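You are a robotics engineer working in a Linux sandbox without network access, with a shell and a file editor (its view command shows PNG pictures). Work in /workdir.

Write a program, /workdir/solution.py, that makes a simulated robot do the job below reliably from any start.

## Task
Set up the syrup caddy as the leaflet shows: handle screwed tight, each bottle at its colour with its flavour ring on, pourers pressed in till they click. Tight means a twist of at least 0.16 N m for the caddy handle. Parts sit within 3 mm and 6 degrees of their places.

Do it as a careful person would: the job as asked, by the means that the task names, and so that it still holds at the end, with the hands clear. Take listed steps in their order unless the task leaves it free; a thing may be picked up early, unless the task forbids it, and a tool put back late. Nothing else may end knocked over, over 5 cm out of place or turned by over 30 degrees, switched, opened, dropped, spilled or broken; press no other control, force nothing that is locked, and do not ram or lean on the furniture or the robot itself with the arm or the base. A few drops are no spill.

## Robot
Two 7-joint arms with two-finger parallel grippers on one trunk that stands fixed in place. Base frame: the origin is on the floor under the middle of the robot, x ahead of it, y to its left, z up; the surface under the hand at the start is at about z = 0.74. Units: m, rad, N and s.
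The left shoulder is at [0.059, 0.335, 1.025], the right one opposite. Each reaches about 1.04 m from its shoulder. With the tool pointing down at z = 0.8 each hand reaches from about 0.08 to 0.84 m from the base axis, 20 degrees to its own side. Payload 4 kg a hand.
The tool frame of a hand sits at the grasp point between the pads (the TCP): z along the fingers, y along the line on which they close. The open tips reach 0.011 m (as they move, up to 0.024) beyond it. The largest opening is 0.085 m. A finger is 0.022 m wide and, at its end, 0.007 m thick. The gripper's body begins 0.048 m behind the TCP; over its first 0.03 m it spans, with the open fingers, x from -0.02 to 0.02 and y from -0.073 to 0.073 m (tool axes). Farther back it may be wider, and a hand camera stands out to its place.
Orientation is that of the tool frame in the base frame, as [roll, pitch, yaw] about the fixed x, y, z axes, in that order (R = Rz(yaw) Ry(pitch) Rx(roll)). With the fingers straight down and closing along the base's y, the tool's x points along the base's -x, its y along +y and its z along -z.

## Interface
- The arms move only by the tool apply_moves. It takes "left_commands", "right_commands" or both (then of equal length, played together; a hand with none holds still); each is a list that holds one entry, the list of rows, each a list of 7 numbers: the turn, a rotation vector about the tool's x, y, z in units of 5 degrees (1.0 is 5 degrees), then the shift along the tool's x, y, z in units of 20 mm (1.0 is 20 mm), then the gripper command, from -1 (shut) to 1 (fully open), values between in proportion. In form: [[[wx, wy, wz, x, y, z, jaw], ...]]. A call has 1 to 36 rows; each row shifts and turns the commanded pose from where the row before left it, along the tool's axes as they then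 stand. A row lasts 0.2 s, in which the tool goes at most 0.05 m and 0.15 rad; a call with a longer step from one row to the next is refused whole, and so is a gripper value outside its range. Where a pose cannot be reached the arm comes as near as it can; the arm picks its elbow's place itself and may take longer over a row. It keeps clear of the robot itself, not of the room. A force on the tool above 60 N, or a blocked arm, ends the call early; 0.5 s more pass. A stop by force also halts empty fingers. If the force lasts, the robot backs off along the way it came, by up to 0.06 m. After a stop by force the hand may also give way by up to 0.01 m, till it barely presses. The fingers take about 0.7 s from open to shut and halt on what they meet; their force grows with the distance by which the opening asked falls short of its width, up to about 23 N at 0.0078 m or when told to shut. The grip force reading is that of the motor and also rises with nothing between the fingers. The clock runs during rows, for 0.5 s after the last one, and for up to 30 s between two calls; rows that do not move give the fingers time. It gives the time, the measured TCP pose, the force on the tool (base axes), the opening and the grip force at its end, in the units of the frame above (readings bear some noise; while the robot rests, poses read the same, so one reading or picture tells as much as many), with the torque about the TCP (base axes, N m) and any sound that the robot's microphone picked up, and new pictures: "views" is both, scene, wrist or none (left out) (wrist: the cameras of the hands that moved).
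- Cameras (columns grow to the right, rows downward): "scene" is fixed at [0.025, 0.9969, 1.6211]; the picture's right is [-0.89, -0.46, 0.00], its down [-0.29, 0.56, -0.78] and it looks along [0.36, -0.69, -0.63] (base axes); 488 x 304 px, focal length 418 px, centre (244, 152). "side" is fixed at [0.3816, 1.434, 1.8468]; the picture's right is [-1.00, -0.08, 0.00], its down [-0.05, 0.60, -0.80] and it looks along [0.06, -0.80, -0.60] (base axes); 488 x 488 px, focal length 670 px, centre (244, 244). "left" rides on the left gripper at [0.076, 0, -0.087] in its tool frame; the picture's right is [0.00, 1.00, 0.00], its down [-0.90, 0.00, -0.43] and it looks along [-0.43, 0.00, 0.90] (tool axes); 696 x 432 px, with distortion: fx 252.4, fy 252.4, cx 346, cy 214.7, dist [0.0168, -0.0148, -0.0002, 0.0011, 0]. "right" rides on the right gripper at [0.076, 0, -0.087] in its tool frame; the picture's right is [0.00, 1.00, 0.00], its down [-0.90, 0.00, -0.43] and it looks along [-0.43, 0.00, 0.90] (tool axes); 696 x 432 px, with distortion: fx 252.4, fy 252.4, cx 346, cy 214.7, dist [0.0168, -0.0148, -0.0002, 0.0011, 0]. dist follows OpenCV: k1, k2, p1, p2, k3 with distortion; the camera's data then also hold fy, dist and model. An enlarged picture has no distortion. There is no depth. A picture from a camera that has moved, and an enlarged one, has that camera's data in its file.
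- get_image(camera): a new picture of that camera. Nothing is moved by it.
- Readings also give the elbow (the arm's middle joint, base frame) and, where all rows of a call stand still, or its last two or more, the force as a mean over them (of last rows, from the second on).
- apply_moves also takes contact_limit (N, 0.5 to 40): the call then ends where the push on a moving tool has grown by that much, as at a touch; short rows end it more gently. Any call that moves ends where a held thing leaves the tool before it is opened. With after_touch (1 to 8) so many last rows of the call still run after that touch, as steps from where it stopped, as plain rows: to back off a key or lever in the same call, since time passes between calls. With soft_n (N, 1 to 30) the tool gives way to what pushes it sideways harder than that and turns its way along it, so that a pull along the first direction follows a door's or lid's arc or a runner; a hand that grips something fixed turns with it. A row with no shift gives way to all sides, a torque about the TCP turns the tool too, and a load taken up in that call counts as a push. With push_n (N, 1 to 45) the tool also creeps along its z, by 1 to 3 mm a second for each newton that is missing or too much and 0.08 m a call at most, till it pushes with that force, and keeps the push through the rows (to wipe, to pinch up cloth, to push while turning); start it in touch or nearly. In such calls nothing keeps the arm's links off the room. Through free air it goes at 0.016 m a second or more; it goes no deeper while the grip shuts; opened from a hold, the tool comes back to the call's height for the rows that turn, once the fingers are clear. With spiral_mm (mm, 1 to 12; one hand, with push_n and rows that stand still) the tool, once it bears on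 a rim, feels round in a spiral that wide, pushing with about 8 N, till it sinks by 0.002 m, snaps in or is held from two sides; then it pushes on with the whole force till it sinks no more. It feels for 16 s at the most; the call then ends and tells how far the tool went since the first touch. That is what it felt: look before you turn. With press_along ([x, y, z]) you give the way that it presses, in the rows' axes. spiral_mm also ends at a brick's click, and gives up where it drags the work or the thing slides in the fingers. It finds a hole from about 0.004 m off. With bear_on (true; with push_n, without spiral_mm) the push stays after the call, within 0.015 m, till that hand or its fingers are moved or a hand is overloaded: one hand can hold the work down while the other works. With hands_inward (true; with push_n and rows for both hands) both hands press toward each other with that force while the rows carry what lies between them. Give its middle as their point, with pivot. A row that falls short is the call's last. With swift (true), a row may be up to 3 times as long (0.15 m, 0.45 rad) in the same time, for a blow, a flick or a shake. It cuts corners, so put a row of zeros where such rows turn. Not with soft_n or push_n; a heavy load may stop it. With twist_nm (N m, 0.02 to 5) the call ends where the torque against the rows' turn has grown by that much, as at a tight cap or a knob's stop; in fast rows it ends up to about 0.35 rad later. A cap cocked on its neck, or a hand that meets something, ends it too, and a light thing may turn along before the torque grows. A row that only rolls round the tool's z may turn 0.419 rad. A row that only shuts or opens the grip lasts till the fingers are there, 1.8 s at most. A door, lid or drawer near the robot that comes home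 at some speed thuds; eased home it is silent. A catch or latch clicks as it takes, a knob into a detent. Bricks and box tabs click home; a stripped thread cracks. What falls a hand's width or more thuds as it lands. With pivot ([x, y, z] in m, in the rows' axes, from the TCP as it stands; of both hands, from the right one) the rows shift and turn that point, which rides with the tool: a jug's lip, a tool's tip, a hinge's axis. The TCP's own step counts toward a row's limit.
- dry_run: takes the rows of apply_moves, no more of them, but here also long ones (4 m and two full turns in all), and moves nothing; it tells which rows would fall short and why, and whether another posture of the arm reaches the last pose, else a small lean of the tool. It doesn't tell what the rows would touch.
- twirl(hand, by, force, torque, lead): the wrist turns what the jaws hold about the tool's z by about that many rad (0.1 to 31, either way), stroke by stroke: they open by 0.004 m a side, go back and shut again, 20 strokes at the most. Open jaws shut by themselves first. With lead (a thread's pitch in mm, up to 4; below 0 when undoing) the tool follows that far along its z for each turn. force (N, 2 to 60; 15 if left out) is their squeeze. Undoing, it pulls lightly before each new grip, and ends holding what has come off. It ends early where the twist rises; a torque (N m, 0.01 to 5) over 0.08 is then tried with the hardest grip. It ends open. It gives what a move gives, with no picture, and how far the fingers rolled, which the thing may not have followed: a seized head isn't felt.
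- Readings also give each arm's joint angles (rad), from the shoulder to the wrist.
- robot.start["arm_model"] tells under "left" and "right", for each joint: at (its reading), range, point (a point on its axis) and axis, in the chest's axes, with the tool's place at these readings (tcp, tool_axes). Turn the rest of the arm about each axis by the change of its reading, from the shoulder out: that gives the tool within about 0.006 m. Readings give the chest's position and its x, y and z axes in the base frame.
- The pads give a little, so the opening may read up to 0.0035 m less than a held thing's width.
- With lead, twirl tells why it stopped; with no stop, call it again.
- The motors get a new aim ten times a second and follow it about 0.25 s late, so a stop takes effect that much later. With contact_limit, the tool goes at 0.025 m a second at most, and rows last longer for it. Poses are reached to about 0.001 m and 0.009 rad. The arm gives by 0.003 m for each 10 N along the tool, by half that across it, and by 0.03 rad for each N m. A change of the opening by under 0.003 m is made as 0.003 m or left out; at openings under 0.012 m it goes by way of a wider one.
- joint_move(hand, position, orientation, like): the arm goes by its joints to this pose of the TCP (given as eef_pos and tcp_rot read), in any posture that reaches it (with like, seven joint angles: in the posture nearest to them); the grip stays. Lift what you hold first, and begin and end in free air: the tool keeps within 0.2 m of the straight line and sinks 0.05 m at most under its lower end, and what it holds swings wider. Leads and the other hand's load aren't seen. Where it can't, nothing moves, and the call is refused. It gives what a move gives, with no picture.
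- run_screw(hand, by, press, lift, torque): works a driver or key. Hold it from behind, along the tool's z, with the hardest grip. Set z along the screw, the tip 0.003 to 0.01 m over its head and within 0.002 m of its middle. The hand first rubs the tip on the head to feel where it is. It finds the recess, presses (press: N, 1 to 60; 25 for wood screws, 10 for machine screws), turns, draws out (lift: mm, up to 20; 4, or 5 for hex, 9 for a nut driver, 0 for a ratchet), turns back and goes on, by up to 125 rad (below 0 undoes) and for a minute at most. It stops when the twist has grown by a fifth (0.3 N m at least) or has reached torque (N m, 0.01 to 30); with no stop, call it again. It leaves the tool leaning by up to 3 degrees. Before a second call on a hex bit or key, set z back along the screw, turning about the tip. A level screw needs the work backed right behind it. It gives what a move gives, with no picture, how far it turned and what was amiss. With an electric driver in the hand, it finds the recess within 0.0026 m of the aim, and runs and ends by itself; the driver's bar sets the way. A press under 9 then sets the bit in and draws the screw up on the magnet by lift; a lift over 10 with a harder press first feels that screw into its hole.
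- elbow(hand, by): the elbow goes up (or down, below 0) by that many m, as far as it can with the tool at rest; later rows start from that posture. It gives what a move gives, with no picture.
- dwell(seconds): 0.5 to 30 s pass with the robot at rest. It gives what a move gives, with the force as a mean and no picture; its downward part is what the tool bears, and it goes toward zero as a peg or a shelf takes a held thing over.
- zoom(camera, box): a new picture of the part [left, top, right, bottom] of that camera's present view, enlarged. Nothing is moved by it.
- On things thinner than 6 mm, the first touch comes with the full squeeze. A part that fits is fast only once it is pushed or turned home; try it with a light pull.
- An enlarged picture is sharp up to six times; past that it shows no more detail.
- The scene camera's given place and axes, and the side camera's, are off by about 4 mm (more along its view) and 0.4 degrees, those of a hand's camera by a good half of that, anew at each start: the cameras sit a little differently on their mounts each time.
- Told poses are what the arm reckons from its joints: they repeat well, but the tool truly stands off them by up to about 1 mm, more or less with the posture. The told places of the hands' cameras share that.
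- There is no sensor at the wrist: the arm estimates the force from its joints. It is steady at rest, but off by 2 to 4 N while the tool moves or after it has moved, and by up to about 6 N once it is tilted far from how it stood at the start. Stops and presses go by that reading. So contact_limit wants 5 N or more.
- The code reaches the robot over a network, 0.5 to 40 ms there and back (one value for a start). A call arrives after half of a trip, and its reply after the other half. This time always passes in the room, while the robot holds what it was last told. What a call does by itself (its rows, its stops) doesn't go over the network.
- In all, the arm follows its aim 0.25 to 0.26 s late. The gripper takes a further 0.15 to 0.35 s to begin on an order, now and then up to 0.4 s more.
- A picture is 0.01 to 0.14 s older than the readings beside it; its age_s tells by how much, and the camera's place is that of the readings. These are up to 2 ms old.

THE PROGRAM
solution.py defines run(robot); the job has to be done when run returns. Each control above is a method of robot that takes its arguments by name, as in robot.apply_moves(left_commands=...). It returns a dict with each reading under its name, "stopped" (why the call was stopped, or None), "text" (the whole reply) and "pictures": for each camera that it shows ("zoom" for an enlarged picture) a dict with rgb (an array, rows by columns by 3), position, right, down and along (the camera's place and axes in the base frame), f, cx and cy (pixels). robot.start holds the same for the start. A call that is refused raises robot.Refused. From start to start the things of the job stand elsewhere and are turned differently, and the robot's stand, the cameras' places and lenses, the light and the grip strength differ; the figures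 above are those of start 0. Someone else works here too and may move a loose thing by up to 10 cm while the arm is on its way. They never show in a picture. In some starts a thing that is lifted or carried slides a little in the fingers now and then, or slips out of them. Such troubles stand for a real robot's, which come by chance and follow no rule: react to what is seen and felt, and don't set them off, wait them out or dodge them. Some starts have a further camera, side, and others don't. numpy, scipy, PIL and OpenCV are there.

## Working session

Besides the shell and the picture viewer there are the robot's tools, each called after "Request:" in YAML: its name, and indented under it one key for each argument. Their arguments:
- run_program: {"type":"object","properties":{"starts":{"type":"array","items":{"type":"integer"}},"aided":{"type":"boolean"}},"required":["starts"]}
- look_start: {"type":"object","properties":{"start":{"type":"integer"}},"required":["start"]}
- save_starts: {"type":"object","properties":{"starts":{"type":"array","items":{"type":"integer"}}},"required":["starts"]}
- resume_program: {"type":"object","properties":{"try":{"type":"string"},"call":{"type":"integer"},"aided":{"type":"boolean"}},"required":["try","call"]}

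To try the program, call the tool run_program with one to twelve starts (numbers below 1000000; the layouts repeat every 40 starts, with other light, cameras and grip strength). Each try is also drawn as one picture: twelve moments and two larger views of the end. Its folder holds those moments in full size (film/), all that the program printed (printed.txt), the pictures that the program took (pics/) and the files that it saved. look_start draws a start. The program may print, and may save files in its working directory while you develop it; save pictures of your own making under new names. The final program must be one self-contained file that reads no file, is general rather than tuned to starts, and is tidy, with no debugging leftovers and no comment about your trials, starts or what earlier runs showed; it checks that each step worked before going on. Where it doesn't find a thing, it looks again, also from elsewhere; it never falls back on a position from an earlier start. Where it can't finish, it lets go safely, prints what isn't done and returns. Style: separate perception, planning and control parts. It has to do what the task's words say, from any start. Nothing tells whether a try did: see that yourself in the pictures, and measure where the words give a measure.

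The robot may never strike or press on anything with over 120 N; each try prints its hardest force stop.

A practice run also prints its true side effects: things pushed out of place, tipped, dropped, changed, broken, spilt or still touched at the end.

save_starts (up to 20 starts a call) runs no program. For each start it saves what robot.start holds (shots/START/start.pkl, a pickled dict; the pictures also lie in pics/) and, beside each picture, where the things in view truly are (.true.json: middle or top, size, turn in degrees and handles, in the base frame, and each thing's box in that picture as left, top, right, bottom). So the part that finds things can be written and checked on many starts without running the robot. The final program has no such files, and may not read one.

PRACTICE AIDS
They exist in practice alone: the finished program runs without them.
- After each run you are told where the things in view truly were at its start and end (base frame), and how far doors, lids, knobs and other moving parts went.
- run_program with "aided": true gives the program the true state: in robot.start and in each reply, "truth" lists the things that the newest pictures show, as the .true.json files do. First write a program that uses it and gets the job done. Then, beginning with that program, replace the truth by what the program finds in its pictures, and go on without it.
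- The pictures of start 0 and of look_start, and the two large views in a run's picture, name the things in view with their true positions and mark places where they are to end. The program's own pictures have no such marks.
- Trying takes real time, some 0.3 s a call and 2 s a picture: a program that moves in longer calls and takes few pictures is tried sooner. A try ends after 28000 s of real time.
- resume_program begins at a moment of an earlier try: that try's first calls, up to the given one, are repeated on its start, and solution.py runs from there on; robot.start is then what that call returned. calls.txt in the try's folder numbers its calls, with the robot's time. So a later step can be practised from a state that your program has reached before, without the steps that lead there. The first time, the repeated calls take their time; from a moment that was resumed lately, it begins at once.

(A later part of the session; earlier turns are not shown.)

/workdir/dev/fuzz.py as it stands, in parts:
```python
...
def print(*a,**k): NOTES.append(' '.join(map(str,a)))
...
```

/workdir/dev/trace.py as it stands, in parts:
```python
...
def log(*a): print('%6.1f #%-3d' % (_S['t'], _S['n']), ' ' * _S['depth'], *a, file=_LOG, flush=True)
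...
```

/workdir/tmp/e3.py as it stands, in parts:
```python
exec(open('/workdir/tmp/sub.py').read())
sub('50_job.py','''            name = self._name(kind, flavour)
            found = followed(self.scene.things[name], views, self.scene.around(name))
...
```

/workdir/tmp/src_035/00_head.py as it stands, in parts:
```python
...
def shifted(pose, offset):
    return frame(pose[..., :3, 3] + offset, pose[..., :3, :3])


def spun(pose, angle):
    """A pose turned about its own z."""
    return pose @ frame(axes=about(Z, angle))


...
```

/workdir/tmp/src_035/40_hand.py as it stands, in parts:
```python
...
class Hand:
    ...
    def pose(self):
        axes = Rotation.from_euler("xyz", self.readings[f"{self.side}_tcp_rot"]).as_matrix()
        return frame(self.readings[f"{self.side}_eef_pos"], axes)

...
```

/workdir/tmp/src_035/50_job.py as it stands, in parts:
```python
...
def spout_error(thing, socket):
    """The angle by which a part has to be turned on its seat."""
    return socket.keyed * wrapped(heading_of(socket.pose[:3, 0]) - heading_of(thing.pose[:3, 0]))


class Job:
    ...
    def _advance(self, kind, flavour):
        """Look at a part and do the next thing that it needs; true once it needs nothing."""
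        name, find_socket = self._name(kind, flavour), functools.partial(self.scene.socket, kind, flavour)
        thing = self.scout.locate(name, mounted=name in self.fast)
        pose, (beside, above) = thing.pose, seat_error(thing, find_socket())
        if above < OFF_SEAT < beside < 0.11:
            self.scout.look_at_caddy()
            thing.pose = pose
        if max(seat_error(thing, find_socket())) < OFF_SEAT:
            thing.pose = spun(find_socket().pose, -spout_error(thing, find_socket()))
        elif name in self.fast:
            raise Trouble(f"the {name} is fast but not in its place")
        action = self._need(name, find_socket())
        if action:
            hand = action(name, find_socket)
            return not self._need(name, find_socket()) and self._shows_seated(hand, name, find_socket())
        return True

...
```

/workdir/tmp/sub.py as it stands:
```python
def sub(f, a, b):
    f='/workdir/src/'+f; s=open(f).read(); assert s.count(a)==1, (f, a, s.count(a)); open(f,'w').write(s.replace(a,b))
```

```bash
cd /workdir; for s in 200 201 202 203 204 205 206 207 208 209 210 211; do echo "$s tw: $(grep twist_nm runs/035_start$s/log.txt | sed -E 's/.*Tz (\S+).*/\1/' | tr '\n' ' ') snaps $(grep -c snap runs/035_start$s/log.txt) reviews $(grep '= _review' runs/035_start$s/log.txt | awk '{print $NF}' | tr '\n' ' ') finish $(grep -c '> _finish_pourer' runs/035_start$s/log.txt) $(tail -1 runs/035_start$s/log.txt | cut -c14-)"; done; grep -n "followed caddy\|> _advance\|TROUBLE" runs/035_start208/log.txt | cut -c1-130 | awk 'NR<70'
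```

```text
200 tw: -0.08 0.04  snaps 4 reviews (2.8s)  finish 1 END MB 258 cpu 101 wall 1635
201 tw: -0.21 -0.19  snaps 4 reviews (3.0s) (2.7s)  finish 3 END MB 258 cpu 112 wall 1804
202 tw: -0.06 -0.07  snaps 4 reviews (2.8s)  finish 3 END MB 258 cpu 112 wall 1960
203 tw: 0.13 0.01  snaps 4 reviews (2.6s)  finish 1 END MB 258 cpu 98 wall 1630
204 tw: 0.1 0.34  snaps 4 reviews (2.6s)  finish 1 END MB 258 cpu 104 wall 1699
205 tw: -0.08 0.0  snaps 4 reviews (2.9s)  finish 0 END MB 259 cpu 97 wall 1684
206 tw: -0.26 -0.21  snaps 4 reviews (2.6s)  finish 1 END MB 258 cpu 100 wall 1620
207 tw: 0.02 -0.21  snaps 4 reviews (2.6s)  finish 0 END MB 258 cpu 102 wall 1763
208 tw: -0.07 -0.23  snaps 4 reviews (2.5s)  finish 1 END MB 259 cpu 100 wall 1668
209 tw: -0.22 -0.11  snaps 4 reviews (2.7s) (2.7s)  finish 1 END MB 258 cpu 114 wall 1786
210 tw: -0.08 0.04  snaps 4 reviews (3.0s) (3.0s)  finish 1 END MB 258 cpu 113 wall 1778
211 tw: -0.06 -0.07  snaps 4 reviews (2.9s) (2.8s)  finish 1 END MB 258 cpu 116 wall 1836
6:  32.3 #22     = followed caddy/lab m0.91 [0.6294 0.0504 0.7614] t0 h-0 d[-0.   0.5 -0.4] 
39: 140.9 #34   > _advance =================== handle None
52: 186.7 #53     = followed caddy/lab m0.94 [0.6293 0.0506 0.761 ] t0 h-0 d[-0.1  0.2 -0.4] 
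55: 188.9 #56     = followed caddy/lab m0.94 [0.6297 0.0506 0.7607] t0 h-0 d[ 0.4  0.  -0.2] 
61: 197.6 #62   > _advance =================== handle None
76: 379.1 #84   > _advance =================== handle None
78: 397.6 #89   > _advance =================== bottle mint
90: 445.8 #106    = followed caddy/lab m0.90 [0.6225 0.0497 0.7609] t0 h-3 d[-7.2 -1.2  0.2] 
93: 448.1 #109    = followed caddy/lab m0.93 [0.6228 0.0501 0.7614] t0 h-3 d[0.4 0.4 0.4] 
100: 456.9 #115  > _advance =================== bottle lemon
112: 506.8 #135    = followed caddy/lab m0.90 [0.6246 0.0514 0.7617] t0 h-3 d[1.8 1.3 0.3] 
115: 509.1 #138    = followed caddy/lab m0.89 [0.6245 0.0512 0.7621] t0 h-2 d[-0.1 -0.2  0.4] 
121: 517.3 #143  > _advance =================== bottle grape
134: 556.2 #162    = followed caddy/lab m0.90 [0.6241 0.0508 0.7624] t0 h-2 d[-0.4 -0.4  0.4] 
137: 558.6 #165    = followed caddy/lab m0.88 [0.6239 0.051  0.7626] t0 h-2 d[-0.2  0.2  0.1] 
143: 567.3 #170  > _advance =================== bottle cherry
156: 606.0 #188    = followed caddy/lab m0.88 [0.6247 0.0504 0.7628] t0 h-2 d[ 0.8 -0.6  0.2] 
159: 608.2 #191    = followed caddy/lab m0.89 [0.6245 0.0503 0.7629] t0 h-2 d[-0.1 -0.1  0.2] 
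168: 618.9 #199  > _advance =================== ring mint
181: 655.5 #218    = followed caddy/lab m0.86 [0.6244 0.0506 0.7632] t0 h-2 d[-0.2  0.3  0.3] 
184: 657.6 #221    = followed caddy/lab m0.87 [0.6244 0.0504 0.7633] t0 h-2 d[ 0.1 -0.1  0.1] 
190: 667.1 #226  > _advance =================== ring lemon
204: 712.9 #248    = followed caddy/lab m0.90 [0.6244 0.0503 0.7634] t0 h-2 d[ 0.  -0.1  0.1] 
207: 714.9 #251    = followed caddy/lab m0.90 [0.6244 0.0507 0.7633] t0 h-2 d[-0.1  0.3 -0.1] 
214: 724.8 #257  > _advance =================== ring grape
227: 761.9 #275    = followed caddy/lab m0.93 [0.6242 0.0512 0.7634] t0 h-3 d[-0.2  0.5  0. ] 
230: 763.2 #278    = followed caddy/lab m0.93 [0.6241 0.0511 0.7633] t0 h-3 d[-0.2 -0.1 -0. ] 
239: 774.8 #286  > _advance =================== ring cherry
252: 803.1 #305    = followed caddy/lab m0.94 [0.6244 0.0502 0.7635] t0 h-2 d[ 0.4 -0.9  0.2] 
255: 804.2 #308    = followed caddy/lab m0.94 [0.6244 0.0503 0.7635] t0 h-2 d[-0.1  0.1  0. ] 
261: 814.0 #313  > _advance =================== pourer mint
273: 860.1 #331    = followed caddy/lab m0.90 [0.6243 0.05   0.7636] t0 h-2 d[-0.1 -0.3  0.1] 
276: 862.8 #334    = followed caddy/lab m0.88 [0.6243 0.0501 0.7636] t0 h-2 d[ 0.1  0.2 -0. ] 
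283: 879.2 #340  > _advance =================== pourer mint
285: 890.1 #345  > _advance =================== pourer lemon
296: 932.1 #361    = followed caddy/lab m0.90 [0.6246 0.0506 0.7635] t0 h-2 d[ 0.3  0.4 -0.1] 
299: 934.6 #364    = followed caddy/lab m0.84 [0.6246 0.051  0.7635] t0 h-2 d[0.  0.4 0. ] 
308: 951.9 #372  > _advance =================== pourer lemon
310: 962.4 #377  > _advance =================== pourer grape
322:1014.5 #394    = followed caddy/lab m0.80 [0.6258 0.0496 0.7637] t0 h-2 d[ 1.2 -1.4  0.1] 
325:1016.2 #397    = followed caddy/lab m0.82 [0.6258 0.0497 0.7638] t0 h-2 d[-0.   0.1  0.1] 
334:1034.2 #405  > _advance =================== pourer grape
336:1050.9 #410  > _advance =================== pourer cherry
348:1097.7 #428    = followed caddy/lab m0.30 [0.6258 0.0497 0.7638] t0 h-2 d[0. 0. 0.] 
354:1099.9 #432    = followed caddy/lab m0.56 [0.6254 0.0493 0.7638] t0 h-2 d[ 0.4 -0.1 -0. ] 
363:1114.9 #438  > _advance =================== pourer cherry
372:1139.5 #455  > _advance =================== pourer cherry
376:1170.1 #464    = followed caddy/lab m0.90 [0.6248 0.0495 0.7634] t0 h-2 d[-0.2  0.  -0.4] 
```

View /workdir/runs/035_start208/film.png

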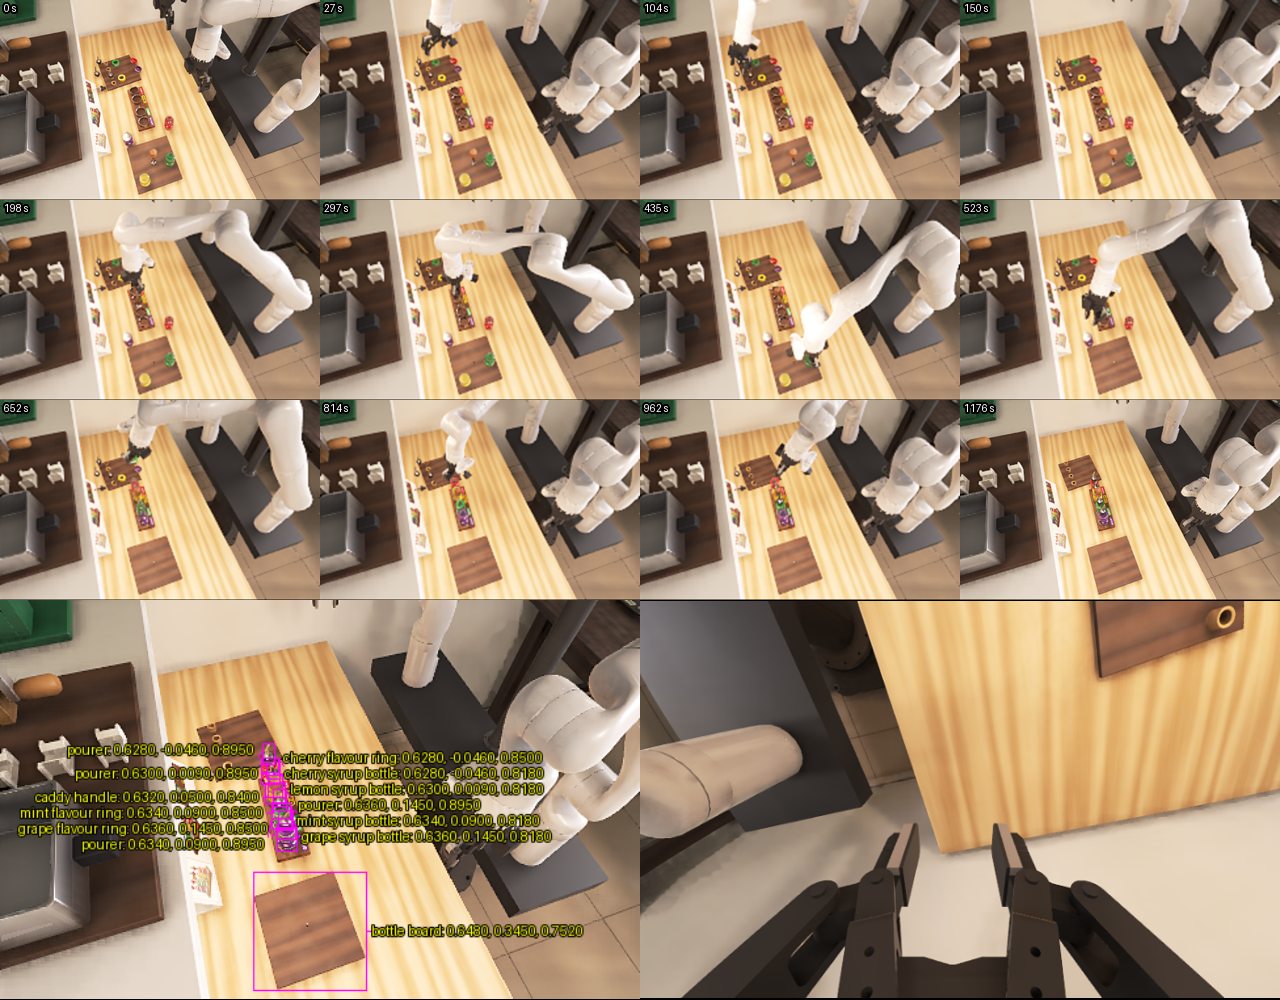

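```bash
cd /workdir; cat src/40_hand.py; sed -n 61,78p runs/035_start208/log.txt | cut -c1-330; echo; grep -h "twist_nm\|twirl" runs/035_start20[034]/log.txt | cut -c1-330
```

```text
# ======================================================================================
# Control
# ======================================================================================

SIDES = ("left", "right")
FULL_OPENING = 0.085
TOUCH, PRESS = 7, 26
WIDE_BOX = [128, 0, 568, 273]
PADS_BOX = [176, 218, 516, 429]


class Trouble(Exception):
    """A step did not go as planned."""


class Refusal(Trouble):
    """The robot would not take a call."""


class Missing(Trouble):
    """A part is nowhere to be seen."""


@dataclass
class Load:
    """A part in the fingers, and its pose in the tool frame."""

    name: str
    model: Model
    grip: Grip
    in_hand: np.ndarray


class Hand:
    """One arm with its gripper and its camera, as the robot's controls offer them."""

    def __init__(self, robot, readings, side):
        self.robot, self.readings, self.side = robot, readings, side
        self.opening, self.load, self.clicks = FULL_OPENING, None, 0
        picture = robot.start["pictures"][side]
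        self.gains, self.mount = [white_balance(picture["rgb"])], np.eye(4)
        self.lens = picture["f"], np.array([picture["cx"], picture["cy"]]), np.array(picture["rgb"].shape[1::-1])
        self.camera = inverse(self.pose) @ View(picture, np.ones(3)).pose

    @property
    def pose(self):
        axes = Rotation.from_euler("xyz", self.readings[f"{self.side}_tcp_rot"]).as_matrix()
        return frame(self.readings[f"{self.side}_eef_pos"], axes)

    @property
    def joints(self):
        return np.array(self.readings[f"{self.side}_joint angles"])

    @property
    def width(self):
        return self.readings[f"{self.side}_grip_width"]

    @property
    def shape(self):
        if self.load:
            return laden_hand(self.load.grip.width, self.load.model, self.load.in_hand)
        return empty_hand(round(self.width, 3))

    def _call(self, control, **arguments):
        try:
            reply = getattr(self.robot, control)(**arguments)
        except self.robot.Refused as refusal:
            raise Refusal(f"{control} was refused: {refusal}") from None
        self.readings.update(reply)
        self.clicks += bool(re.search(r"heard:.*(snap|click)", reply["text"]))
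        return reply

    def _play(self, rows, **options):
        jaw = float(np.clip(2 * self.opening / FULL_OPENING - 1, -1, 1))
        commands = [[[float(value) for value in row] + [jaw] for row in rows]]
        return self._call("apply_moves", **{f"{self.side}_commands": commands}, **options)

    def _rows(self, target, step, swing):
        start = self.pose
        spin, shift = turn_vector(start[:3, :3].T @ target[:3, :3]), target[:3, 3] - start[:3, 3]
        count = int(np.clip(np.ceil(max(np.linalg.norm(shift) / step, np.linalg.norm(spin) / swing)), 1, 36))
        return [np.r_[spin / count / rad(5), shift / count / 0.02 @ start[:3, :3] @ turn(spin * i / count)]
                for i in range(count)]

    def travel(self, pose, joints):
        reply = self._call("joint_move", hand=self.side, position=pose[:3, 3].tolist(), like=joints.tolist(),
                           orientation=Rotation.from_matrix(pose[:3, :3]).as_euler("xyz").tolist())
        if reply["stopped"] or gap(self.pose, pose)[0] > 0.01:
            raise Trouble(f"the arm did not arrive: {reply['stopped']}")

    def push(self, target, step, limit=None):
        """Go straight toward a pose until the force has grown by the limit."""
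        return self._play(self._rows(target, step, 0.1), **({"contact_limit": limit} if limit else {}))

    def slide(self, target, step=0.02, limit=None, tolerance=0.002):
        """Go straight to a pose, or else back again; with a load it is the load's foot that counts."""
        start, point, stops = self.pose, self.load.in_hand[:3, 3] if self.load else np.zeros(3), 0
        for moves in range(5):
            miss = place(target, point) - place(self.pose, point)
            distance, turned = np.linalg.norm(miss), gap(self.pose, target)[1] < 0.015
            if distance < tolerance and turned or stops == 2 or moves == 4:
                break
            aim = shifted(self.pose, 0.7 * miss) if moves and distance < 0.003 and turned else target
            stops += bool(self.push(aim, step, limit)["stopped"])
        if distance > tolerance + 0.002:
            self.push(start, step, 2 * TOUCH)
            raise Trouble("the hand was held up on its way")

    def set_opening(self, opening):
        self.opening = opening
        self._play([np.zeros(6)])
        if opening and abs(self.width - opening) > 0.004:
            self._play([np.zeros(6)] * 3)

    def feel_for_hole(self, force):
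        """Bear down and feel round in a spiral till the held part sinks in."""
        return self._play([np.zeros(6)] * 5, push_n=force, spiral_mm=4, press_along=(-self.pose[2, :3]).tolist())

    def run_down(self, torque):
        return self._call("twirl", hand=self.side, by=30, force=15, torque=torque, lead=1.0)

    def twist(self, torque):
        """Roll on about the tool's axis, bearing down; true if that ended where the torque had grown by so much."""
        return "torque" in (self._play([0.3 * np.eye(6)[2]] * 30, push_n=15, twist_nm=torque)["stopped"] or "")

    def picture(self, box):
        return self._call("zoom", camera=self.side, box=[int(edge) for edge in box])["pictures"]["zoom"]

    def view_of(self, picture):
        """A view from a picture that was taken in the hand's present pose."""
        fingers = Solid.union(gripper_blocks(self.width)).at(self.pose)
        return View(picture, np.median(self.gains, axis=0), self.mount, fingers)

    def wide_view(self):
        """A view of the table; the first few, which cover all of it, set the colour balance."""
        picture = self.picture(WIDE_BOX)
        if len(self.gains) < 5:
            self.gains.append(white_balance(picture["rgb"]))
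        return self.view_of(picture)

    def close_view(self, points, margin):
        """An enlarged view that holds the points and a margin about them."""
        focal, centre, size = self.lens
        local = place(inverse(self.pose @ self.camera), points)
        depth = np.maximum(local[:, 2:], 0.03)
        pixels, border = centre + focal * local[:, :2] / depth, focal * margin / depth
        low, high = np.clip((pixels - border).min(0), 0, size), np.clip((pixels + border).max(0), 0, size)
        half = size / 2 * np.clip(((high - low) / size).max(), 1 / 6, 0.98)
        middle = np.clip((low + high) / 2, half, size - half)
        return self.view_of(self.picture(np.r_[middle - half, middle + half]))

    def calibrate(self):
        """Find how the camera sits on the hand from a picture of the open pads."""
        self.set_opening(FULL_OPENING)
        self.mount = np.eye(4)
        self.mount = camera_mount(self.view_of(self.picture(PADS_BOX)), self.pose)


class Mover:
    """Moves the arms about the scene on planned ways, one at a time."""

    def __init__(self, hands, planner):
        self.hands, self.planner = hands, planner

    def other(self, hand):
        return next(other for other in self.hands.values() if other is not hand)

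    def space(self, hand):
        other = self.other(hand)
        return self.planner.space(hand.side, other=self.planner.arms[other.side].solid(other.joints))

    def is_at(self, hand, joints):
        tools = self.planner.arms[hand.side].forward(np.array([hand.joints, joints]))[0]
        return np.abs(hand.joints - joints).max() < 0.4 and np.less(gap(*tools), (0.004, 0.02)).all()

    def is_parked(self, hand):
        return self.is_at(hand, self.planner.homes[hand.side])

    def rise(self, hand):
        """Feel the way up a little from a place low over the table."""
        if hand.pose[2, 3] < TABLE_Z + 0.2:
            hand.push(shifted(hand.pose, 0.04 * Z), 0.005, TOUCH + 2)

    def withdraw(self, hand):
        """Come out from among the things into free air."""
        for _ in range(2):
            way = self.space(hand).corridor(hand.pose, hand.joints, hand.shape)
            if way:
                hand.slide(way[0])
                break
            self.rise(hand)

    def _travel(self, hand, joints, pose=None, splits=2):
        """One straight joint move; where the robot refuses it, it is made in halves."""
        pose = self.planner.arms[hand.side].forward(joints[None])[0][0] if pose is None else pose
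        try:
            hand.travel(pose, joints)
        except Refusal:
            if not splits:
                raise
            self._travel(hand, (hand.joints + joints) / 2, None, splits - 1)
            self._travel(hand, joints, pose, splits - 1)

    def _route(self, hand, joints, pose=None):
        if self.is_at(hand, joints):
            return
        self.withdraw(hand)
        upright = hand.load.in_hand if hand.load and hand.load.model.kind == "bottle" else None
        route = self.space(hand).route(hand.joints, joints, hand.shape, self.planner.homes[hand.side], upright)
        if route is None:
            raise Trouble("no free way was found for the arm")
        for posture in route[:-1]:
            self._travel(hand, posture)
        self._travel(hand, joints, pose)

    def park(self, hand):
        self._route(hand, self.planner.homes[hand.side])

    def go(self, hand, pose, joints):
        self.park(self.other(hand))
        self._route(hand, joints, pose)
 197.6 #62   > _advance =================== handle None
 214.3 #67    = _close_look handle handle/bro m0.76 [0.6362 0.0505 0.8446] t0 h-1 (1.8s)
 214.3 #67    > _screw_tight 
 214.3 #67     = twisting left h0.143 at [0.637 0.051 0.914] lean 0 cam+0.0 out [0.    0.    0.058] by 0 
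 226.4 #70     = followed handle/bro m0.71 [0.6346 0.0552 0.8388] t0 h-0 d[-2.4  4.7  0. ] 
 228.1 #71     . apply l {'contact_limit': 9} [0.6365 0.0507 0.9443] F [-0.4, 0.2, -0.7] Tz 0.06 w 0.0437 0.0 
 228.1 #72     = followed handle/bro m0.54 [0.6345 0.0561 0.8388] t1 h-0 d[-0.2  1.   0. ] 
 230.7 #74     . apply l {'contact_limit': 7} [0.6342 0.0559 0.9134] F [-0.3, 1.4, -0.3] Tz 0.19 w 0.0437 0.1 
 296.7 #76     . twirl l {'torque': 0.12} [0.6328 0.0498 0.9115] F [-0.4, 0.3, -0.7] Tz 0.12 w 0.0468 0.1 fingers rolled: 15.01 | strokes: 6
 360.6 #77     . twirl l {'torque': 0.12} [0.6323 0.0497 0.9097] F [-0.2, -0.8, 0.4] Tz 0.15 w 0.0468 0.0 fingers rolled: 9.652 | strokes: 6 | stopped: the twist at the wrist rose to the torque asked for
 372.5 #78     . twirl l {'torque': 0.12} [0.6323 0.0497 0.9101] F [0.9, 2.1, -1.9] Tz -0.03 w 0.0456 0.1 fingers rolled: 0.0 | strokes: 2 | stopped: the twist at the wrist rose to the torque asked for
 375.2 #80     . apply l {'push_n': 15, 'twist_nm': 0.32} [0.6323 0.0497 0.91  ] F [0.3, 0.9, -2.7] Tz -0.07 w 0.0308 33.8 stopped in row 3 (left hand): the torque grew by the amount asked
 376.3 #81     . apply l {'push_n': 15, 'twist_nm': 0.32} [0.6324 0.0497 0.91  ] F [-1.4, 0.8, -0.7] Tz -0.23 w 0.0308 33.9 stopped in row 3 (left hand): the torque grew by the amount asked
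 379.1 #84    = followed handle/bro m0.73 [0.6307 0.0515 0.8388] t1 h-0 d[-6.4  1.1  0. ] 
 379.1 #84    = _shows_seated False 
 379.1 #84   > _advance =================== handle None
 397.6 #89    = _close_look handle handle/bro m0.75 [0.6314 0.0497 0.8404] t0 h1 (1.5s)
 397.6 #89   > _advance =================== bottle mint

 232.4 #62     . twirl l {'torque': 0.12} [0.5371 0.1002 0.9134] F [-3.0, 0.7, -0.9] Tz 0.14 w 0.0468 0.0 fingers rolled: 13.963 | strokes: 5
 299.8 #63     . twirl l {'torque': 0.12} [0.5371 0.0999 0.911 ] F [-3.1, 0.1, -1.1] Tz 0.12 w 0.0468 0.0 fingers rolled: 10.542 | strokes: 6 | stopped: the twist at the wrist rose to the torque asked for
 311.4 #64     . twirl l {'torque': 0.12} [0.537  0.1    0.9112] F [-2.2, -1.2, -0.9] Tz 0.21 w 0.0468 0.1 fingers rolled: 0.0 | strokes: 2 | stopped: the twist at the wrist rose to the torque asked for
 316.7 #66     . apply l {'push_n': 15, 'twist_nm': 0.32} [0.537  0.0999 0.9112] F [-2.6, -0.2, 0.0] Tz -0.08 w 0.0308 41.8 stopped in row 10 (left hand): the torque grew by the amount asked
 317.9 #67     . apply l {'push_n': 15, 'twist_nm': 0.32} [0.5371 0.0999 0.9111] F [-3.0, -1.6, 0.8] Tz 0.04 w 0.0308 41.9 stopped in row 3 (left hand): the torque grew by the amount asked
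 216.1 #63     . twirl l {'torque': 0.12} [0.587  0.0507 0.9141] F [0.0, 0.8, -0.5] Tz 0.0 w 0.0475 0.1 fingers rolled: 13.439 | strokes: 5
 283.3 #64     . twirl l {'torque': 0.12} [0.5874 0.0509 0.9115] F [0.3, -0.5, -1.6] Tz 0.01 w 0.0475 0.1 fingers rolled: 11.17 | strokes: 6 | stopped: the twist at the wrist rose to the torque asked for
 296.1 #65     . twirl l {'torque': 0.12} [0.5873 0.051  0.9117] F [0.9, 0.7, 0.0] Tz 0.0 w 0.0475 0.0 fingers rolled: 0.0 | strokes: 2 | stopped: the twist at the wrist rose to the torque asked for
 303.4 #67     . apply l {'push_n': 15, 'twist_nm': 0.32} [0.5875 0.0495 0.9078] F [0.3, 0.5, -1.0] Tz 0.13 w 0.031 31.1 stopped in row 16 (left hand): the torque grew by the amount asked
 307.1 #68     . apply l {'push_n': 15, 'twist_nm': 0.32} [0.5873 0.0492 0.9074] F [-0.7, 2.0, -1.8] Tz 0.01 w 0.031 30.9 stopped in row 10 (left hand): the torque grew by the amount asked
 219.8 #65     . twirl l {'torque': 0.12} [0.5866 0.0503 0.9129] F [-0.9, 0.9, -0.9] Tz 0.1 w 0.0467 0.1 fingers rolled: 13.439 | strokes: 5
 286.8 #66     . twirl l {'torque': 0.12} [0.586  0.0509 0.912 ] F [-0.5, 0.3, -1.4] Tz 0.26 w 0.0467 0.1 fingers rolled: 11.17 | strokes: 6 | stopped: the twist at the wrist rose to the torque asked for
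 298.6 #67     . twirl l {'torque': 0.12} [0.586  0.0509 0.9121] F [-1.4, 0.3, -0.6] Tz 0.1 w 0.0461 0.0 fingers rolled: 0.0 | strokes: 2 | stopped: the twist at the wrist rose to the torque asked for
 302.2 #69     . apply l {'push_n': 15, 'twist_nm': 0.32} [0.586  0.0508 0.9117] F [0.0, 0.6, -1.0] Tz 0.1 w 0.0307 28.8 stopped in row 4 (left hand): the torque grew by the amount asked
 306.4 #70     . apply l {'push_n': 15, 'twist_nm': 0.32} [0.5862 0.051  0.9108] F [-1.2, 0.2, -1.0] Tz 0.34 w 0.0313 28.4 stopped in row 10 (left hand): the torque grew by the amount asked
```

```bash
cd /workdir; for d in runs/035_start* runs/033_start*; do echo "$(basename $d) $(awk '/> _screw_tight/{f=1;print prev} f&&/followed handle/{print} /twirl/{f=0} {prev=$0}' $d/log.txt | sed -E 's/.*(_close_look).*\[(.*)\] t[0-9]+ h\S+.*/CL/; s/.*followed handle.bro (m\S+).* d(\[.*\]).*/\1 \2/; s/.*_advance.*/ADV/; s/.*_shows.*/SH/' | tr '\n' ' ')"; done; sed -n 39,60p runs/035_start208/log.txt | cut -c1-200
```

```text
035_start200 CL m0.66 [2.3 2.2 0. ] m0.59 [0.  0.3 0. ] 
035_start201 CL m0.72 [1.  1.7 0. ] m0.68 [0.  1.2 0. ] 
035_start202 CL m0.76 [-2.1  2.3  0.1] m0.73 [0.  0.7 0. ] 
035_start203 CL m0.70 [3.  0.9 0. ] m0.61 [0.9 0.3 0. ] 
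035_start204 CL m0.68 [2.6 0.9 0. ] m0.66 [0.5 0.5 0. ] 
035_start205 CL m0.63 [2.6 2.  0. ] m0.57 [-0.   0.8  0. ] 
035_start206 CL m0.77 [-2.1 -4.6  0. ] m0.75 [ 0.2 -0.9  0. ] 
035_start207 CL m0.61 [ 2.1 -0.2  0. ] m0.57 [1.3 2.9 0. ] 
035_start208 CL m0.71 [-2.4  4.7  0. ] m0.54 [-0.2  1.   0. ] 
035_start209 CL m0.67 [2.6 1.4 0. ] m0.62 [0.1 1.  0. ] 
035_start210 CL m0.66 [ 4.8 -1.5  0. ] m0.64 [ 0.6 -1.   0. ] 
035_start211 CL m0.69 [ 3.7 -2.9  0. ] m0.63 [ 0.3 -0.8  0. ] 
033_start120 CL m0.65 [0.5 1.8 0. ] m0.60 [-0.2 -0.2  0. ] 
033_start125 CL m0.77 [-0.2  3.5  0.1] m0.67 [-0.9  1.   0. ] 
033_start126 CL m0.74 [ 0.6 -2.4  0. ] m0.67 [ 0.1 -0.8  0.1] 
033_start127 CL m0.78 [1.9 2.7 0.1] m0.70 [0.4 0.5 0. ] 
033_start130 CL m0.66 [2.6 1.8 0. ] m0.61 [0.8 0.8 0. ] 
033_start134 CL m0.68 [1.3 2.2 0. ] m0.59 [0.1 1.  0. ] 
033_start139 CL m0.64 [2.1 2.1 0. ] m0.60 [0.2 0.  0. ] 
033_start140 CL m0.69 [ 2.7 -0.7  0. ] m0.59 [0.9 0.4 0. ] 
033_start145 CL m0.69 [ 3.1  2.4 -0. ] m0.55 [0.3 0.5 0. ] 
033_start146 CL m0.67 [2.5 2.2 0. ] m0.61 [0.6 0.2 0. ] 
033_start154 CL m0.64 [2.4 1.4 0. ] m0.50 [-0.2  0.9  0. ] 
033_start157 CL m0.69 [3.4 0.6 0. ] m0.62 [0.6 0.8 0. ] 
 140.9 #34   > _advance =================== handle None
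 144.4 #36    = route 2 legs 
 160.3 #40    = _close_look handle handle/bro m0.77 [0.6477 0.3448 0.8309] t0 h-0 (1.9s)
 160.3 #40    = transfer left h0.143 at [0.648 0.345 0.906] lean 0 cam+0.0 out [0.   0.   0.05] -> caddy [0.636 0.05  0.759] 
 160.3 #40    > pick handle
 177.2 #43     . apply l {'contact_limit': 9} [0.6477 0.3447 0.9475] F [-0.3, 0.3, -0.7] Tz 0.15 w 0.0437 0.1 
 177.2 #44     = followed handle/bro m0.56 [0.6489 0.3472 0.8308] t0 h-0 d[ 0.8  2.  -0. ] 
 180.3 #46     . apply l {'contact_limit': 7} [0.6484 0.3472 0.9055] F [0.0, -0.2, -0.6] Tz 0.2 w 0.0437 0.0 
 183.5 #49     = fit_held handle/bro m0.69 [0.648  0.3465 0.8728] t1 h-0 d[ 2.6 -0.3  0. ] 1.1deg 
 183.5 #49    > put 
 183.5 #49     = placing left h0.143 at [0.637 0.05  0.914] lean 1 cam-0.0 out [0.    0.    0.054] 
 183.5 #49     = route 2 legs 
 186.7 #52     = fit_held handle/bro m0.64 [0.6357 0.0496 0.892 ] t0 h-40 d[ 0.5 -0.5  0.7] 0.1deg 
 186.7 #53     = followed caddy/lab m0.94 [0.6293 0.0506 0.761 ] t0 h-0 d[-0.1  0.2 -0.4] 
 188.9 #54     . apply l {'contact_limit': 9} [0.6369 0.0511 0.9415] F [0.2, 0.5, -3.0] Tz 0.07 w 0.0316 33.8 
 188.9 #55     = fit_held handle/bro m0.73 [0.637  0.0507 0.8661] t0 h-40 d[-0.3 -0.1 -0.1] 0.1deg 
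 188.9 #56     = followed caddy/lab m0.94 [0.6297 0.0506 0.7607] t0 h-0 d[ 0.4  0.  -0.2] 
 190.5 #57     . apply l {'contact_limit': 7} [0.6369 0.0511 0.9316] F [-0.7, 0.6, -2.5] Tz 0.12 w 0.0316 33.9 
 191.2 #58     . apply l {'contact_limit': 7} [0.6369 0.0511 0.932 ] F [-0.7, 0.3, -2.5] Tz 0.11 w 0.0316 33.7 
 193.8 #59     . apply l {'contact_limit': 7} [0.6382 0.0509 0.9188] F [1.2, -0.2, -1.1] Tz 0.14 w 0.0316 33.7 stopped in row 11 (left hand): touch
 195.4 #60     . apply l {'contact_limit': 7} [0.6385 0.0508 0.9187] F [-0.3, 0.3, -1.0] Tz 0.15 w 0.0316 33.7 stopped in row 5 (left hand): touch
 195.4 #60     = _lower 4.5 mm 
```

```bash
cd /workdir; cat > tmp/e4.py <<'EOF'
exec(open('/workdir/tmp/sub.py').read())
sub('50_job.py','''            thing.pose = spun(find_socket().pose, -spout_error(thing, find_socket()))
''','''            proud = (name not in self.fast) * (pose[2, 3] - find_socket().pose[2, 3])
            thing.pose = spun(shifted(find_socket().pose, proud * Z), -spout_error(thing, find_socket()))
''')
EOF
python3 tmp/e4.py; for s in 209 200 201 204 207; do echo "== $s"; grep -n -B7 -A9 TROUBLE runs/035_start$s/log.txt | grep -v "make_safe\|set_down\|route" | cut -c1-175; done
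```

```text
== 209
246- 719.5 #290   = _shows_seated True 
247- 719.5 #290  > _advance =================== ring grape
249- 737.0 #295   = _close_look grape ring ring/gra m0.95 [ 0.5323 -0.1977  0.7585] t0 h0 
250- 737.0 #295   = transfer right h0.009 at [ 0.532 -0.198  0.777] lean 0 cam-0.0 out [0.    0.    0.035] -> caddy [0.538 0.146 0.844] 
251- 737.0 #295   > pick grape ring
252- 741.0 #298    = followed ring/gra m0.00 [ 0.5323 -0.1979  0.7585] t0 h0 d[ 0.  -0.2  0. ] 
253: 741.0 #298    !! TROUBLE in pick the grape ring is no longer where it was
256- 743.3 #299   . apply r {'contact_limit': 9} [ 0.5322 -0.1978  0.8514] F [-0.9, 1.5, -0.1] Tz -0.03 w 0.053 0.1 
258- 743.3 #299  > _advance =================== ring grape
259- 751.4 #303   = refound ring/gra m0.12 [ 0.5332 -0.2514  0.7586] t0 h0 
260- 751.4 #303   = _close_look grape ring ring/gra m0.12 [ 0.5332 -0.2514  0.7586] t0 h0 
261- 751.4 #303   > look_round [ 0.5323 -0.1977  0.77  ]
262- 757.8 #307    = followed caddy/lab m0.82 [0.5299 0.0485 0.7638] t0 h0 d[-0.9 -1.1 -0.1] 
--
288- 810.1 #340   = _close_look grape ring ring/gra m0.93 [0.5378 0.1455 0.8507] t179 h-45 
289- 810.1 #340   = transfer right h0.009 at [0.524 0.155 0.849] lean 91 cam+1.0 out [0.    0.    0.063] -> caddy [0.538 0.145 0.844] 
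290- 810.1 #340   > pick grape ring
292- 821.0 #345    = followed ring/gra m0.67 [0.5375 0.1449 0.8507] t179 h-50 d[-0.3 -0.7  0. ] 
293- 822.7 #346    . apply r {'contact_limit': 9} [0.5241 0.1553 0.8843] F [1.8, 1.3, 7.6] Tz -0.23 w 0.0527 0.0 
294- 822.7 #347    = followed ring/gra m0.26 [0.5445 0.1411 0.8507] t179 h-48 d[ 7.  -3.8  0. ] 
295: 822.7 #347    !! TROUBLE in pick the grape ring is no longer where it was
298- 825.1 #348   . apply r {'contact_limit': 9} [0.5248 0.1559 0.9243] F [0.5, 2.5, 4.0] Tz -0.2 w 0.0527 0.0 
300- 825.1 #348  > _advance =================== ring grape
302- 840.0 #354   = _close_look grape ring ring/gra m0.93 [0.5379 0.1456 0.851 ] t0 h-0 
303- 840.0 #354  > _advance =================== ring cherry
== 200
230- 679.2 #274   = _shows_seated True 
231- 679.2 #274  > _advance =================== ring grape
233- 686.1 #279   = _close_look grape ring ring/gra m0.95 [ 0.446  -0.107   0.7473] t0 h0 
234- 686.1 #279   = transfer left h0.009 at [ 0.446 -0.107  0.765] lean 0 cam-0.0 out [0.    0.    0.035] -> caddy [0.538 0.196 0.844] 
235- 686.1 #279   > pick grape ring
236- 690.4 #282    = followed ring/gra m0.00 [ 0.4463 -0.1057  0.7473] t0 h0 d[0.2 1.3 0. ] 
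237: 690.4 #282    !! TROUBLE in pick the grape ring is no longer where it was
239- 692.7 #283   . apply l {'contact_limit': 9} [ 0.4463 -0.1069  0.8403] F [-3.6, -1.7, -2.0] Tz -0.08 w 0.0533 0.1 
242- 692.7 #283  > _advance =================== ring grape
243- 700.8 #287   = _close_look grape ring ring/gra m0.91 [ 0.4202 -0.0478  0.7473] t0 h-0 
244- 700.8 #287   = transfer left h0.009 at [ 0.42  -0.048  0.765] lean 0 cam-0.0 out [0.    0.    0.035] -> caddy [0.538 0.196 0.844] 
245- 700.8 #287   > pick grape ring
246- 705.3 #290    = followed ring/gra m0.94 [ 0.4204 -0.0484  0.7474] t0 h-0 d[ 0.2 -0.6  0.2] 
== 201
38-  78.9 #28    = _close_look handle handle/bro m0.79 [0.6807 0.4237 0.8312] t0 h-0 (2.4s)
39-  78.9 #28    = transfer left h0.143 at [0.681 0.424 0.906] lean 0 cam-0.0 out [0.   0.   0.05] -> caddy [0.638 0.151 0.76 ] 
40-  78.9 #28    > pick handle
41-  96.6 #31     . apply l {'contact_limit': 9} [0.6801 0.4235 0.9478] F [-1.9, 0.5, 2.0] Tz 0.18 w 0.0427 0.0 
42-  96.6 #32     = followed handle/bro m0.69 [0.6797 0.4242 0.8313] t0 h-0 d[-0.9  0.7  0. ] 
43-  99.0 #33     . apply l {'contact_limit': 7} [0.68   0.4245 0.9062] F [-0.6, 0.5, 1.3] Tz -0.02 w 0.0427 0.1 
44- 102.2 #35     . apply l  [0.6799 0.4252 0.9476] F [-0.8, 2.5, 2.4] Tz 0.04 w 0.0 32.1 stopped in row 5 (left hand): the held thing left the tool
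45: 102.2 #35     !! TROUBLE in pick the handle slipped out of the fingers
49- 103.4 #36   > _advance =================== handle None
50- 117.1 #40    = _close_look handle handle/bro m0.80 [0.6792 0.4235 0.8314] t0 h0 (4.2s)
51- 117.1 #40    = transfer left h0.143 at [0.679 0.423 0.906] lean 0 cam-0.0 out [0.   0.   0.05] -> caddy [0.638 0.151 0.76 ] 
52- 117.1 #40    > pick handle
53- 132.6 #43     . apply l {'contact_limit': 9} [0.6793 0.4231 0.9487] F [-1.2, 3.4, 0.8] Tz 0.03 w 0.0427 0.1 
54- 132.6 #44     = followed handle/bro m0.74 [0.6786 0.4243 0.8314] t0 h0 d[-0.5  0.6  0. ] 
== 204
238- 704.0 #279    . apply l {'contact_limit': 7} [ 0.4687 -0.202   0.766 ] F [-0.5, 0.2, -1.0] Tz 0.18 w 0.0531 0.0 
239- 707.2 #282    = fit_held ring/gra m0.91 [ 0.4695 -0.201   0.7813] t1 h3 d[ 0.3 -0.4  0. ] 0.4deg 
240- 707.2 #282   > put 
241- 707.2 #282    = placing left h0.009 at [0.587 0.146 0.87 ] lean 1 cam+0.0 out [0.    0.    0.055] 
243- 708.6 #283    . joint l  [ 0.4748 -0.1777  0.803 ] F [-2.6, 1.1, -9.5] Tz 0.2 w 0.02 1.9 stopped (left hand): the held thing left the tool
244- 708.6 #283    POSTURE [ 0.2716  0.5679 -0.0096 -0.2519  0.0368 -0.2799  0.2522]
245: 708.6 #283    !! TROUBLE in travel the arm did not arrive: stopped (left hand): the held thing left the tool; the commanded pose is now the measured one
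247- 711.0 #284   . apply l {'contact_limit': 9} [ 0.4778 -0.185   0.8664] F [-0.8, 1.5, -2.3] Tz 0.13 w 0.0 23.4 
250- 711.0 #284  > _advance =================== ring grape
251- 719.5 #288   = _close_look grape ring ring/gra m0.94 [ 0.4691 -0.1985  0.7472] t0 h2 
252- 719.5 #288   = transfer left h0.009 at [ 0.469 -0.198  0.765] lean 0 cam-0.0 out [0.    0.    0.035] -> caddy [0.587 0.146 0.844] 
253- 719.5 #288   > pick grape ring
254- 726.3 #291    = followed ring/gra m0.92 [ 0.4693 -0.1989  0.7472] t0 h2 d[ 0.2 -0.4 -0. ] 
== 207
265- 837.8 #326    . apply r {'contact_limit': 7} [ 0.4907 -0.2294  0.7773] F [1.5, -0.2, -1.6] Tz -0.07 w 0.0536 0.0 
266- 840.9 #329    = fit_held ring/che m0.92 [ 0.4897 -0.23    0.7926] t0 h0 d[ 0.1 -1.2  0.9] 0.2deg 
267- 840.9 #329   > put 
268- 840.9 #329    = placing right h0.009 at [0.536 0.003 0.872] lean 0 cam-0.0 out [0.    0.    0.055] 
270- 842.2 #330    . joint r  [ 0.4973 -0.222   0.8204] F [2.3, 1.7, 0.8] Tz -0.29 w 0.0071 2.3 stopped (right hand): the held thing left the tool
271- 842.2 #330    POSTURE [-0.1958  0.0363 -0.0211  0.4515  0.0209 -0.5001  0.0769]
272: 842.2 #330    !! TROUBLE in travel the arm did not arrive: stopped (right hand): the held thing left the tool; the commanded pose is now the measured one
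275- 844.5 #331   . apply r {'contact_limit': 9} [ 0.4972 -0.2232  0.859 ] F [0.1, 1.4, -1.3] Tz -0.23 w 0.0 31.7 
277- 844.5 #331  > _advance =================== ring cherry
278- 853.8 #335   = _close_look cherry ring ring/che m0.96 [ 0.4916 -0.2289  0.7588] t0 h0 
279- 853.8 #335   = transfer right h0.009 at [ 0.492 -0.229  0.777] lean 0 cam+0.0 out [0.    0.    0.035] -> caddy [0.535 0.003 0.844] 
280- 853.8 #335   > pick cherry ring
281- 859.4 #338    = followed ring/che m0.94 [ 0.4899 -0.228   0.7587] t0 h0 d[-1.7  0.9 -0.1] 
```

```bash
cd /workdir; sed -n 262,302p runs/035_start209/log.txt | cut -c1-175; echo; grep -h "_close_look.* ring " runs/0[23]*_start*/log.txt | awk '{for(i=1;i<=NF;i++) if($i ~ /\]$/){z=$i+0; break}; if(z>0.84) print}' | awk '{for(i=1;i<=NF;i++) if($i ~ /^t[0-9]+$/){c[$i]++; break}} END{for(k in c) print k,c[k]}'; grep -h -c "_shows_seated False" runs/035_start*/log.txt | tr '\n' ' '
```

```text
 757.8 #307    = followed caddy/lab m0.82 [0.5299 0.0485 0.7638] t0 h0 d[-0.9 -1.1 -0.1] 
 757.8 #307   = _leads grape ring 0.85 [ 0.613 -0.226  0.758] t0 
 764.9 #311   = _close_look grape ring ring/gra m0.96 [ 0.6137 -0.2256  0.7585] t0 h178 
 764.9 #311   = transfer right h0.009 at [ 0.614 -0.226  0.777] lean 0 cam+0.0 out [-0.002  0.002  0.042] -> caddy [0.537 0.144 0.844] 
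 764.9 #311   > pick grape ring
 771.9 #314    . apply r {'contact_limit': 9} [ 0.6139 -0.2253  0.8117] F [-2.3, 1.9, 2.7] Tz 0.1 w 0.0527 0.0 
 771.9 #315    = followed ring/gra m0.95 [ 0.6135 -0.2264  0.7585] t0 h178 d[-0.2 -0.8 -0. ] 
 774.8 #317    . apply r {'contact_limit': 7} [ 0.6128 -0.2269  0.7765] F [0.1, 0.2, 2.5] Tz 0.13 w 0.0527 0.0 
 777.7 #320    = fit_held ring/gra m0.93 [ 0.6136 -0.2285  0.7933] t1 h178 d[0.5 1.5 0.1] 0.5deg 
 777.7 #320   > put 
 777.7 #320    = placing right h0.009 at [0.538 0.146 0.87 ] lean 0 cam+0.0 out [0.    0.    0.055] 
 778.6 #321    = route 2 legs 
 785.6 #324    = fit_held ring/gra m0.93 [0.5373 0.1446 0.9067] t1 h140 d[ 0.5 -0.1  0.1] 0.1deg 
 785.6 #325    = followed caddy/lab m0.89 [0.5305 0.0488 0.7639] t0 h-0 d[0.7 0.3 0.1] 
 786.8 #326    . apply r {'contact_limit': 9} [0.5387 0.1459 0.9192] F [-1.6, -0.3, 1.2] Tz -0.02 w 0.0408 32.8 
 786.8 #327    = fit_held ring/gra m0.91 [0.5389 0.1446 0.9009] t0 h141 d[-0.  -0.6 -0.1] 0.2deg 
 786.8 #328    = followed caddy/lab m0.89 [0.5308 0.0491 0.7639] t0 h-0 d[ 0.3  0.4 -0.1] 
 788.0 #329    . apply r {'contact_limit': 7} [0.5382 0.1472 0.9084] F [-1.2, 0.1, 2.6] Tz 0.0 w 0.0408 33.1 
 788.8 #330    . apply r {'contact_limit': 7} [0.5382 0.1457 0.9093] F [-0.8, 0.8, 1.6] Tz -0.03 w 0.0408 32.6 
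 789.5 #331    . apply r {'contact_limit': 7} [0.5385 0.1476 0.9102] F [-0.8, 0.1, 1.8] Tz 0.0 w 0.0408 32.6 
 790.2 #332    . apply r {'contact_limit': 7} [0.5387 0.1464 0.9094] F [-0.9, 0.3, 1.8] Tz 0.01 w 0.0408 33.3 
 795.6 #333    . apply r {'contact_limit': 7} [0.538  0.1462 0.869 ] F [-2.0, 0.2, 2.3] Tz 0.01 w 0.0408 32.9 stopped in row 25 (right hand): touch
 795.6 #333    = _lower -1.1 mm 
 798.2 #336   = followed ring/gra m0.34 [0.5342 0.1469 0.8518] t0 h-0 d[-4.2  1.8  0. ] 
 798.2 #336   = _shows_seated False 
 798.2 #336  > _advance =================== ring grape
 810.1 #340   = _close_look grape ring ring/gra m0.93 [0.5378 0.1455 0.8507] t179 h-45 
 810.1 #340   = transfer right h0.009 at [0.524 0.155 0.849] lean 91 cam+1.0 out [0.    0.    0.063] -> caddy [0.538 0.145 0.844] 
 810.1 #340   > pick grape ring
 811.7 #341    = route 3 legs 
 821.0 #345    = followed ring/gra m0.67 [0.5375 0.1449 0.8507] t179 h-50 d[-0.3 -0.7  0. ] 
 822.7 #346    . apply r {'contact_limit': 9} [0.5241 0.1553 0.8843] F [1.8, 1.3, 7.6] Tz -0.23 w 0.0527 0.0 
 822.7 #347    = followed ring/gra m0.26 [0.5445 0.1411 0.8507] t179 h-48 d[ 7.  -3.8  0. ] 
 822.7 #347    !! TROUBLE in pick the grape ring is no longer where it was
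 822.7 #347  > make_safe 
 822.7 #347   > set_down 
 825.1 #348   . apply r {'contact_limit': 9} [0.5248 0.1559 0.9243] F [0.5, 2.5, 4.0] Tz -0.2 w 0.0527 0.0 
 825.1 #348   > set_down 
 825.1 #348  > _advance =================== ring grape
 825.1 #348   = route 3 legs 
 840.0 #354   = _close_look grape ring ring/gra m0.93 [0.5379 0.1456 0.851 ] t0 h-0 

t8 1
t88 1
t0 12
t1 27
t179 2
t2 7
t93 1
t4 1
5 6 7 5 5 4 8 6 6 6 9 8 
```

```bash
cd /workdir; export OMP_NUM_THREADS=1 OPENBLAS_NUM_THREADS=1
cat > tmp/t78.py <<'EOF'
import glob,re,collections,numpy as np
c=collections.Counter()
for f in sorted(glob.glob('/workdir/runs/0[23]*_start*/log.txt')):
    run=f.split('/')[3]
    for l in open(f):
        m=re.search(r'_close_look \w+ ring ring/\w+ m(\S+) \[(.*?)\] t(\d+) h\S+ ERR\[(.*?)\] t(\d+)',l)
        if not m or float(m[1])<0.42: continue
        if np.linalg.norm(np.array(m[4].split(),float))>12: continue
        z=float(m[2].split()[2]); a,b=int(m[3]),int(m[5])
        k=('neck' if z>0.83 else 'low','up' if b<45 else 'down' if b>135 else 'edge','ok' if abs(a-b)<45 else 'WRONG'); c[k]+=1
        if k[2]=='WRONG': print(run,l.strip()[:150])
print(c)
EOF
python3 tmp/t78.py
```

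```text
027_start36 799.2 #293   = _close_look grape ring ring/gra m0.90 [0.637  0.1465 0.8482] t179 h-95 ERR[-0.   0.5 -1.8] t0 y-1
032_start47 680.7 #277   = _close_look lemon ring ring/lem m0.69 [0.4798 0.0514 0.7607] t163 h-16 ERR[ 0.8  0.4 -0.3] t60 y14
032_start57 920.7 #357   = _close_look grape ring ring/gra m0.76 [0.4985 0.0727 0.7664] t179 h48 ERR[ 2.5 -0.3 -0.6] t0 y-9
Counter({('low', 'up', 'ok'): 366, ('neck', 'up', 'ok'): 47, ('low', 'down', 'ok'): 41, ('low', 'edge', 'ok'): 27, ('neck', 'up', 'WRONG'): 1, ('low', 'edge', 'WRONG'): 1, ('neck', 'edge', 'ok'): 1, ('low', 'up', 'WRONG'): 1})
```

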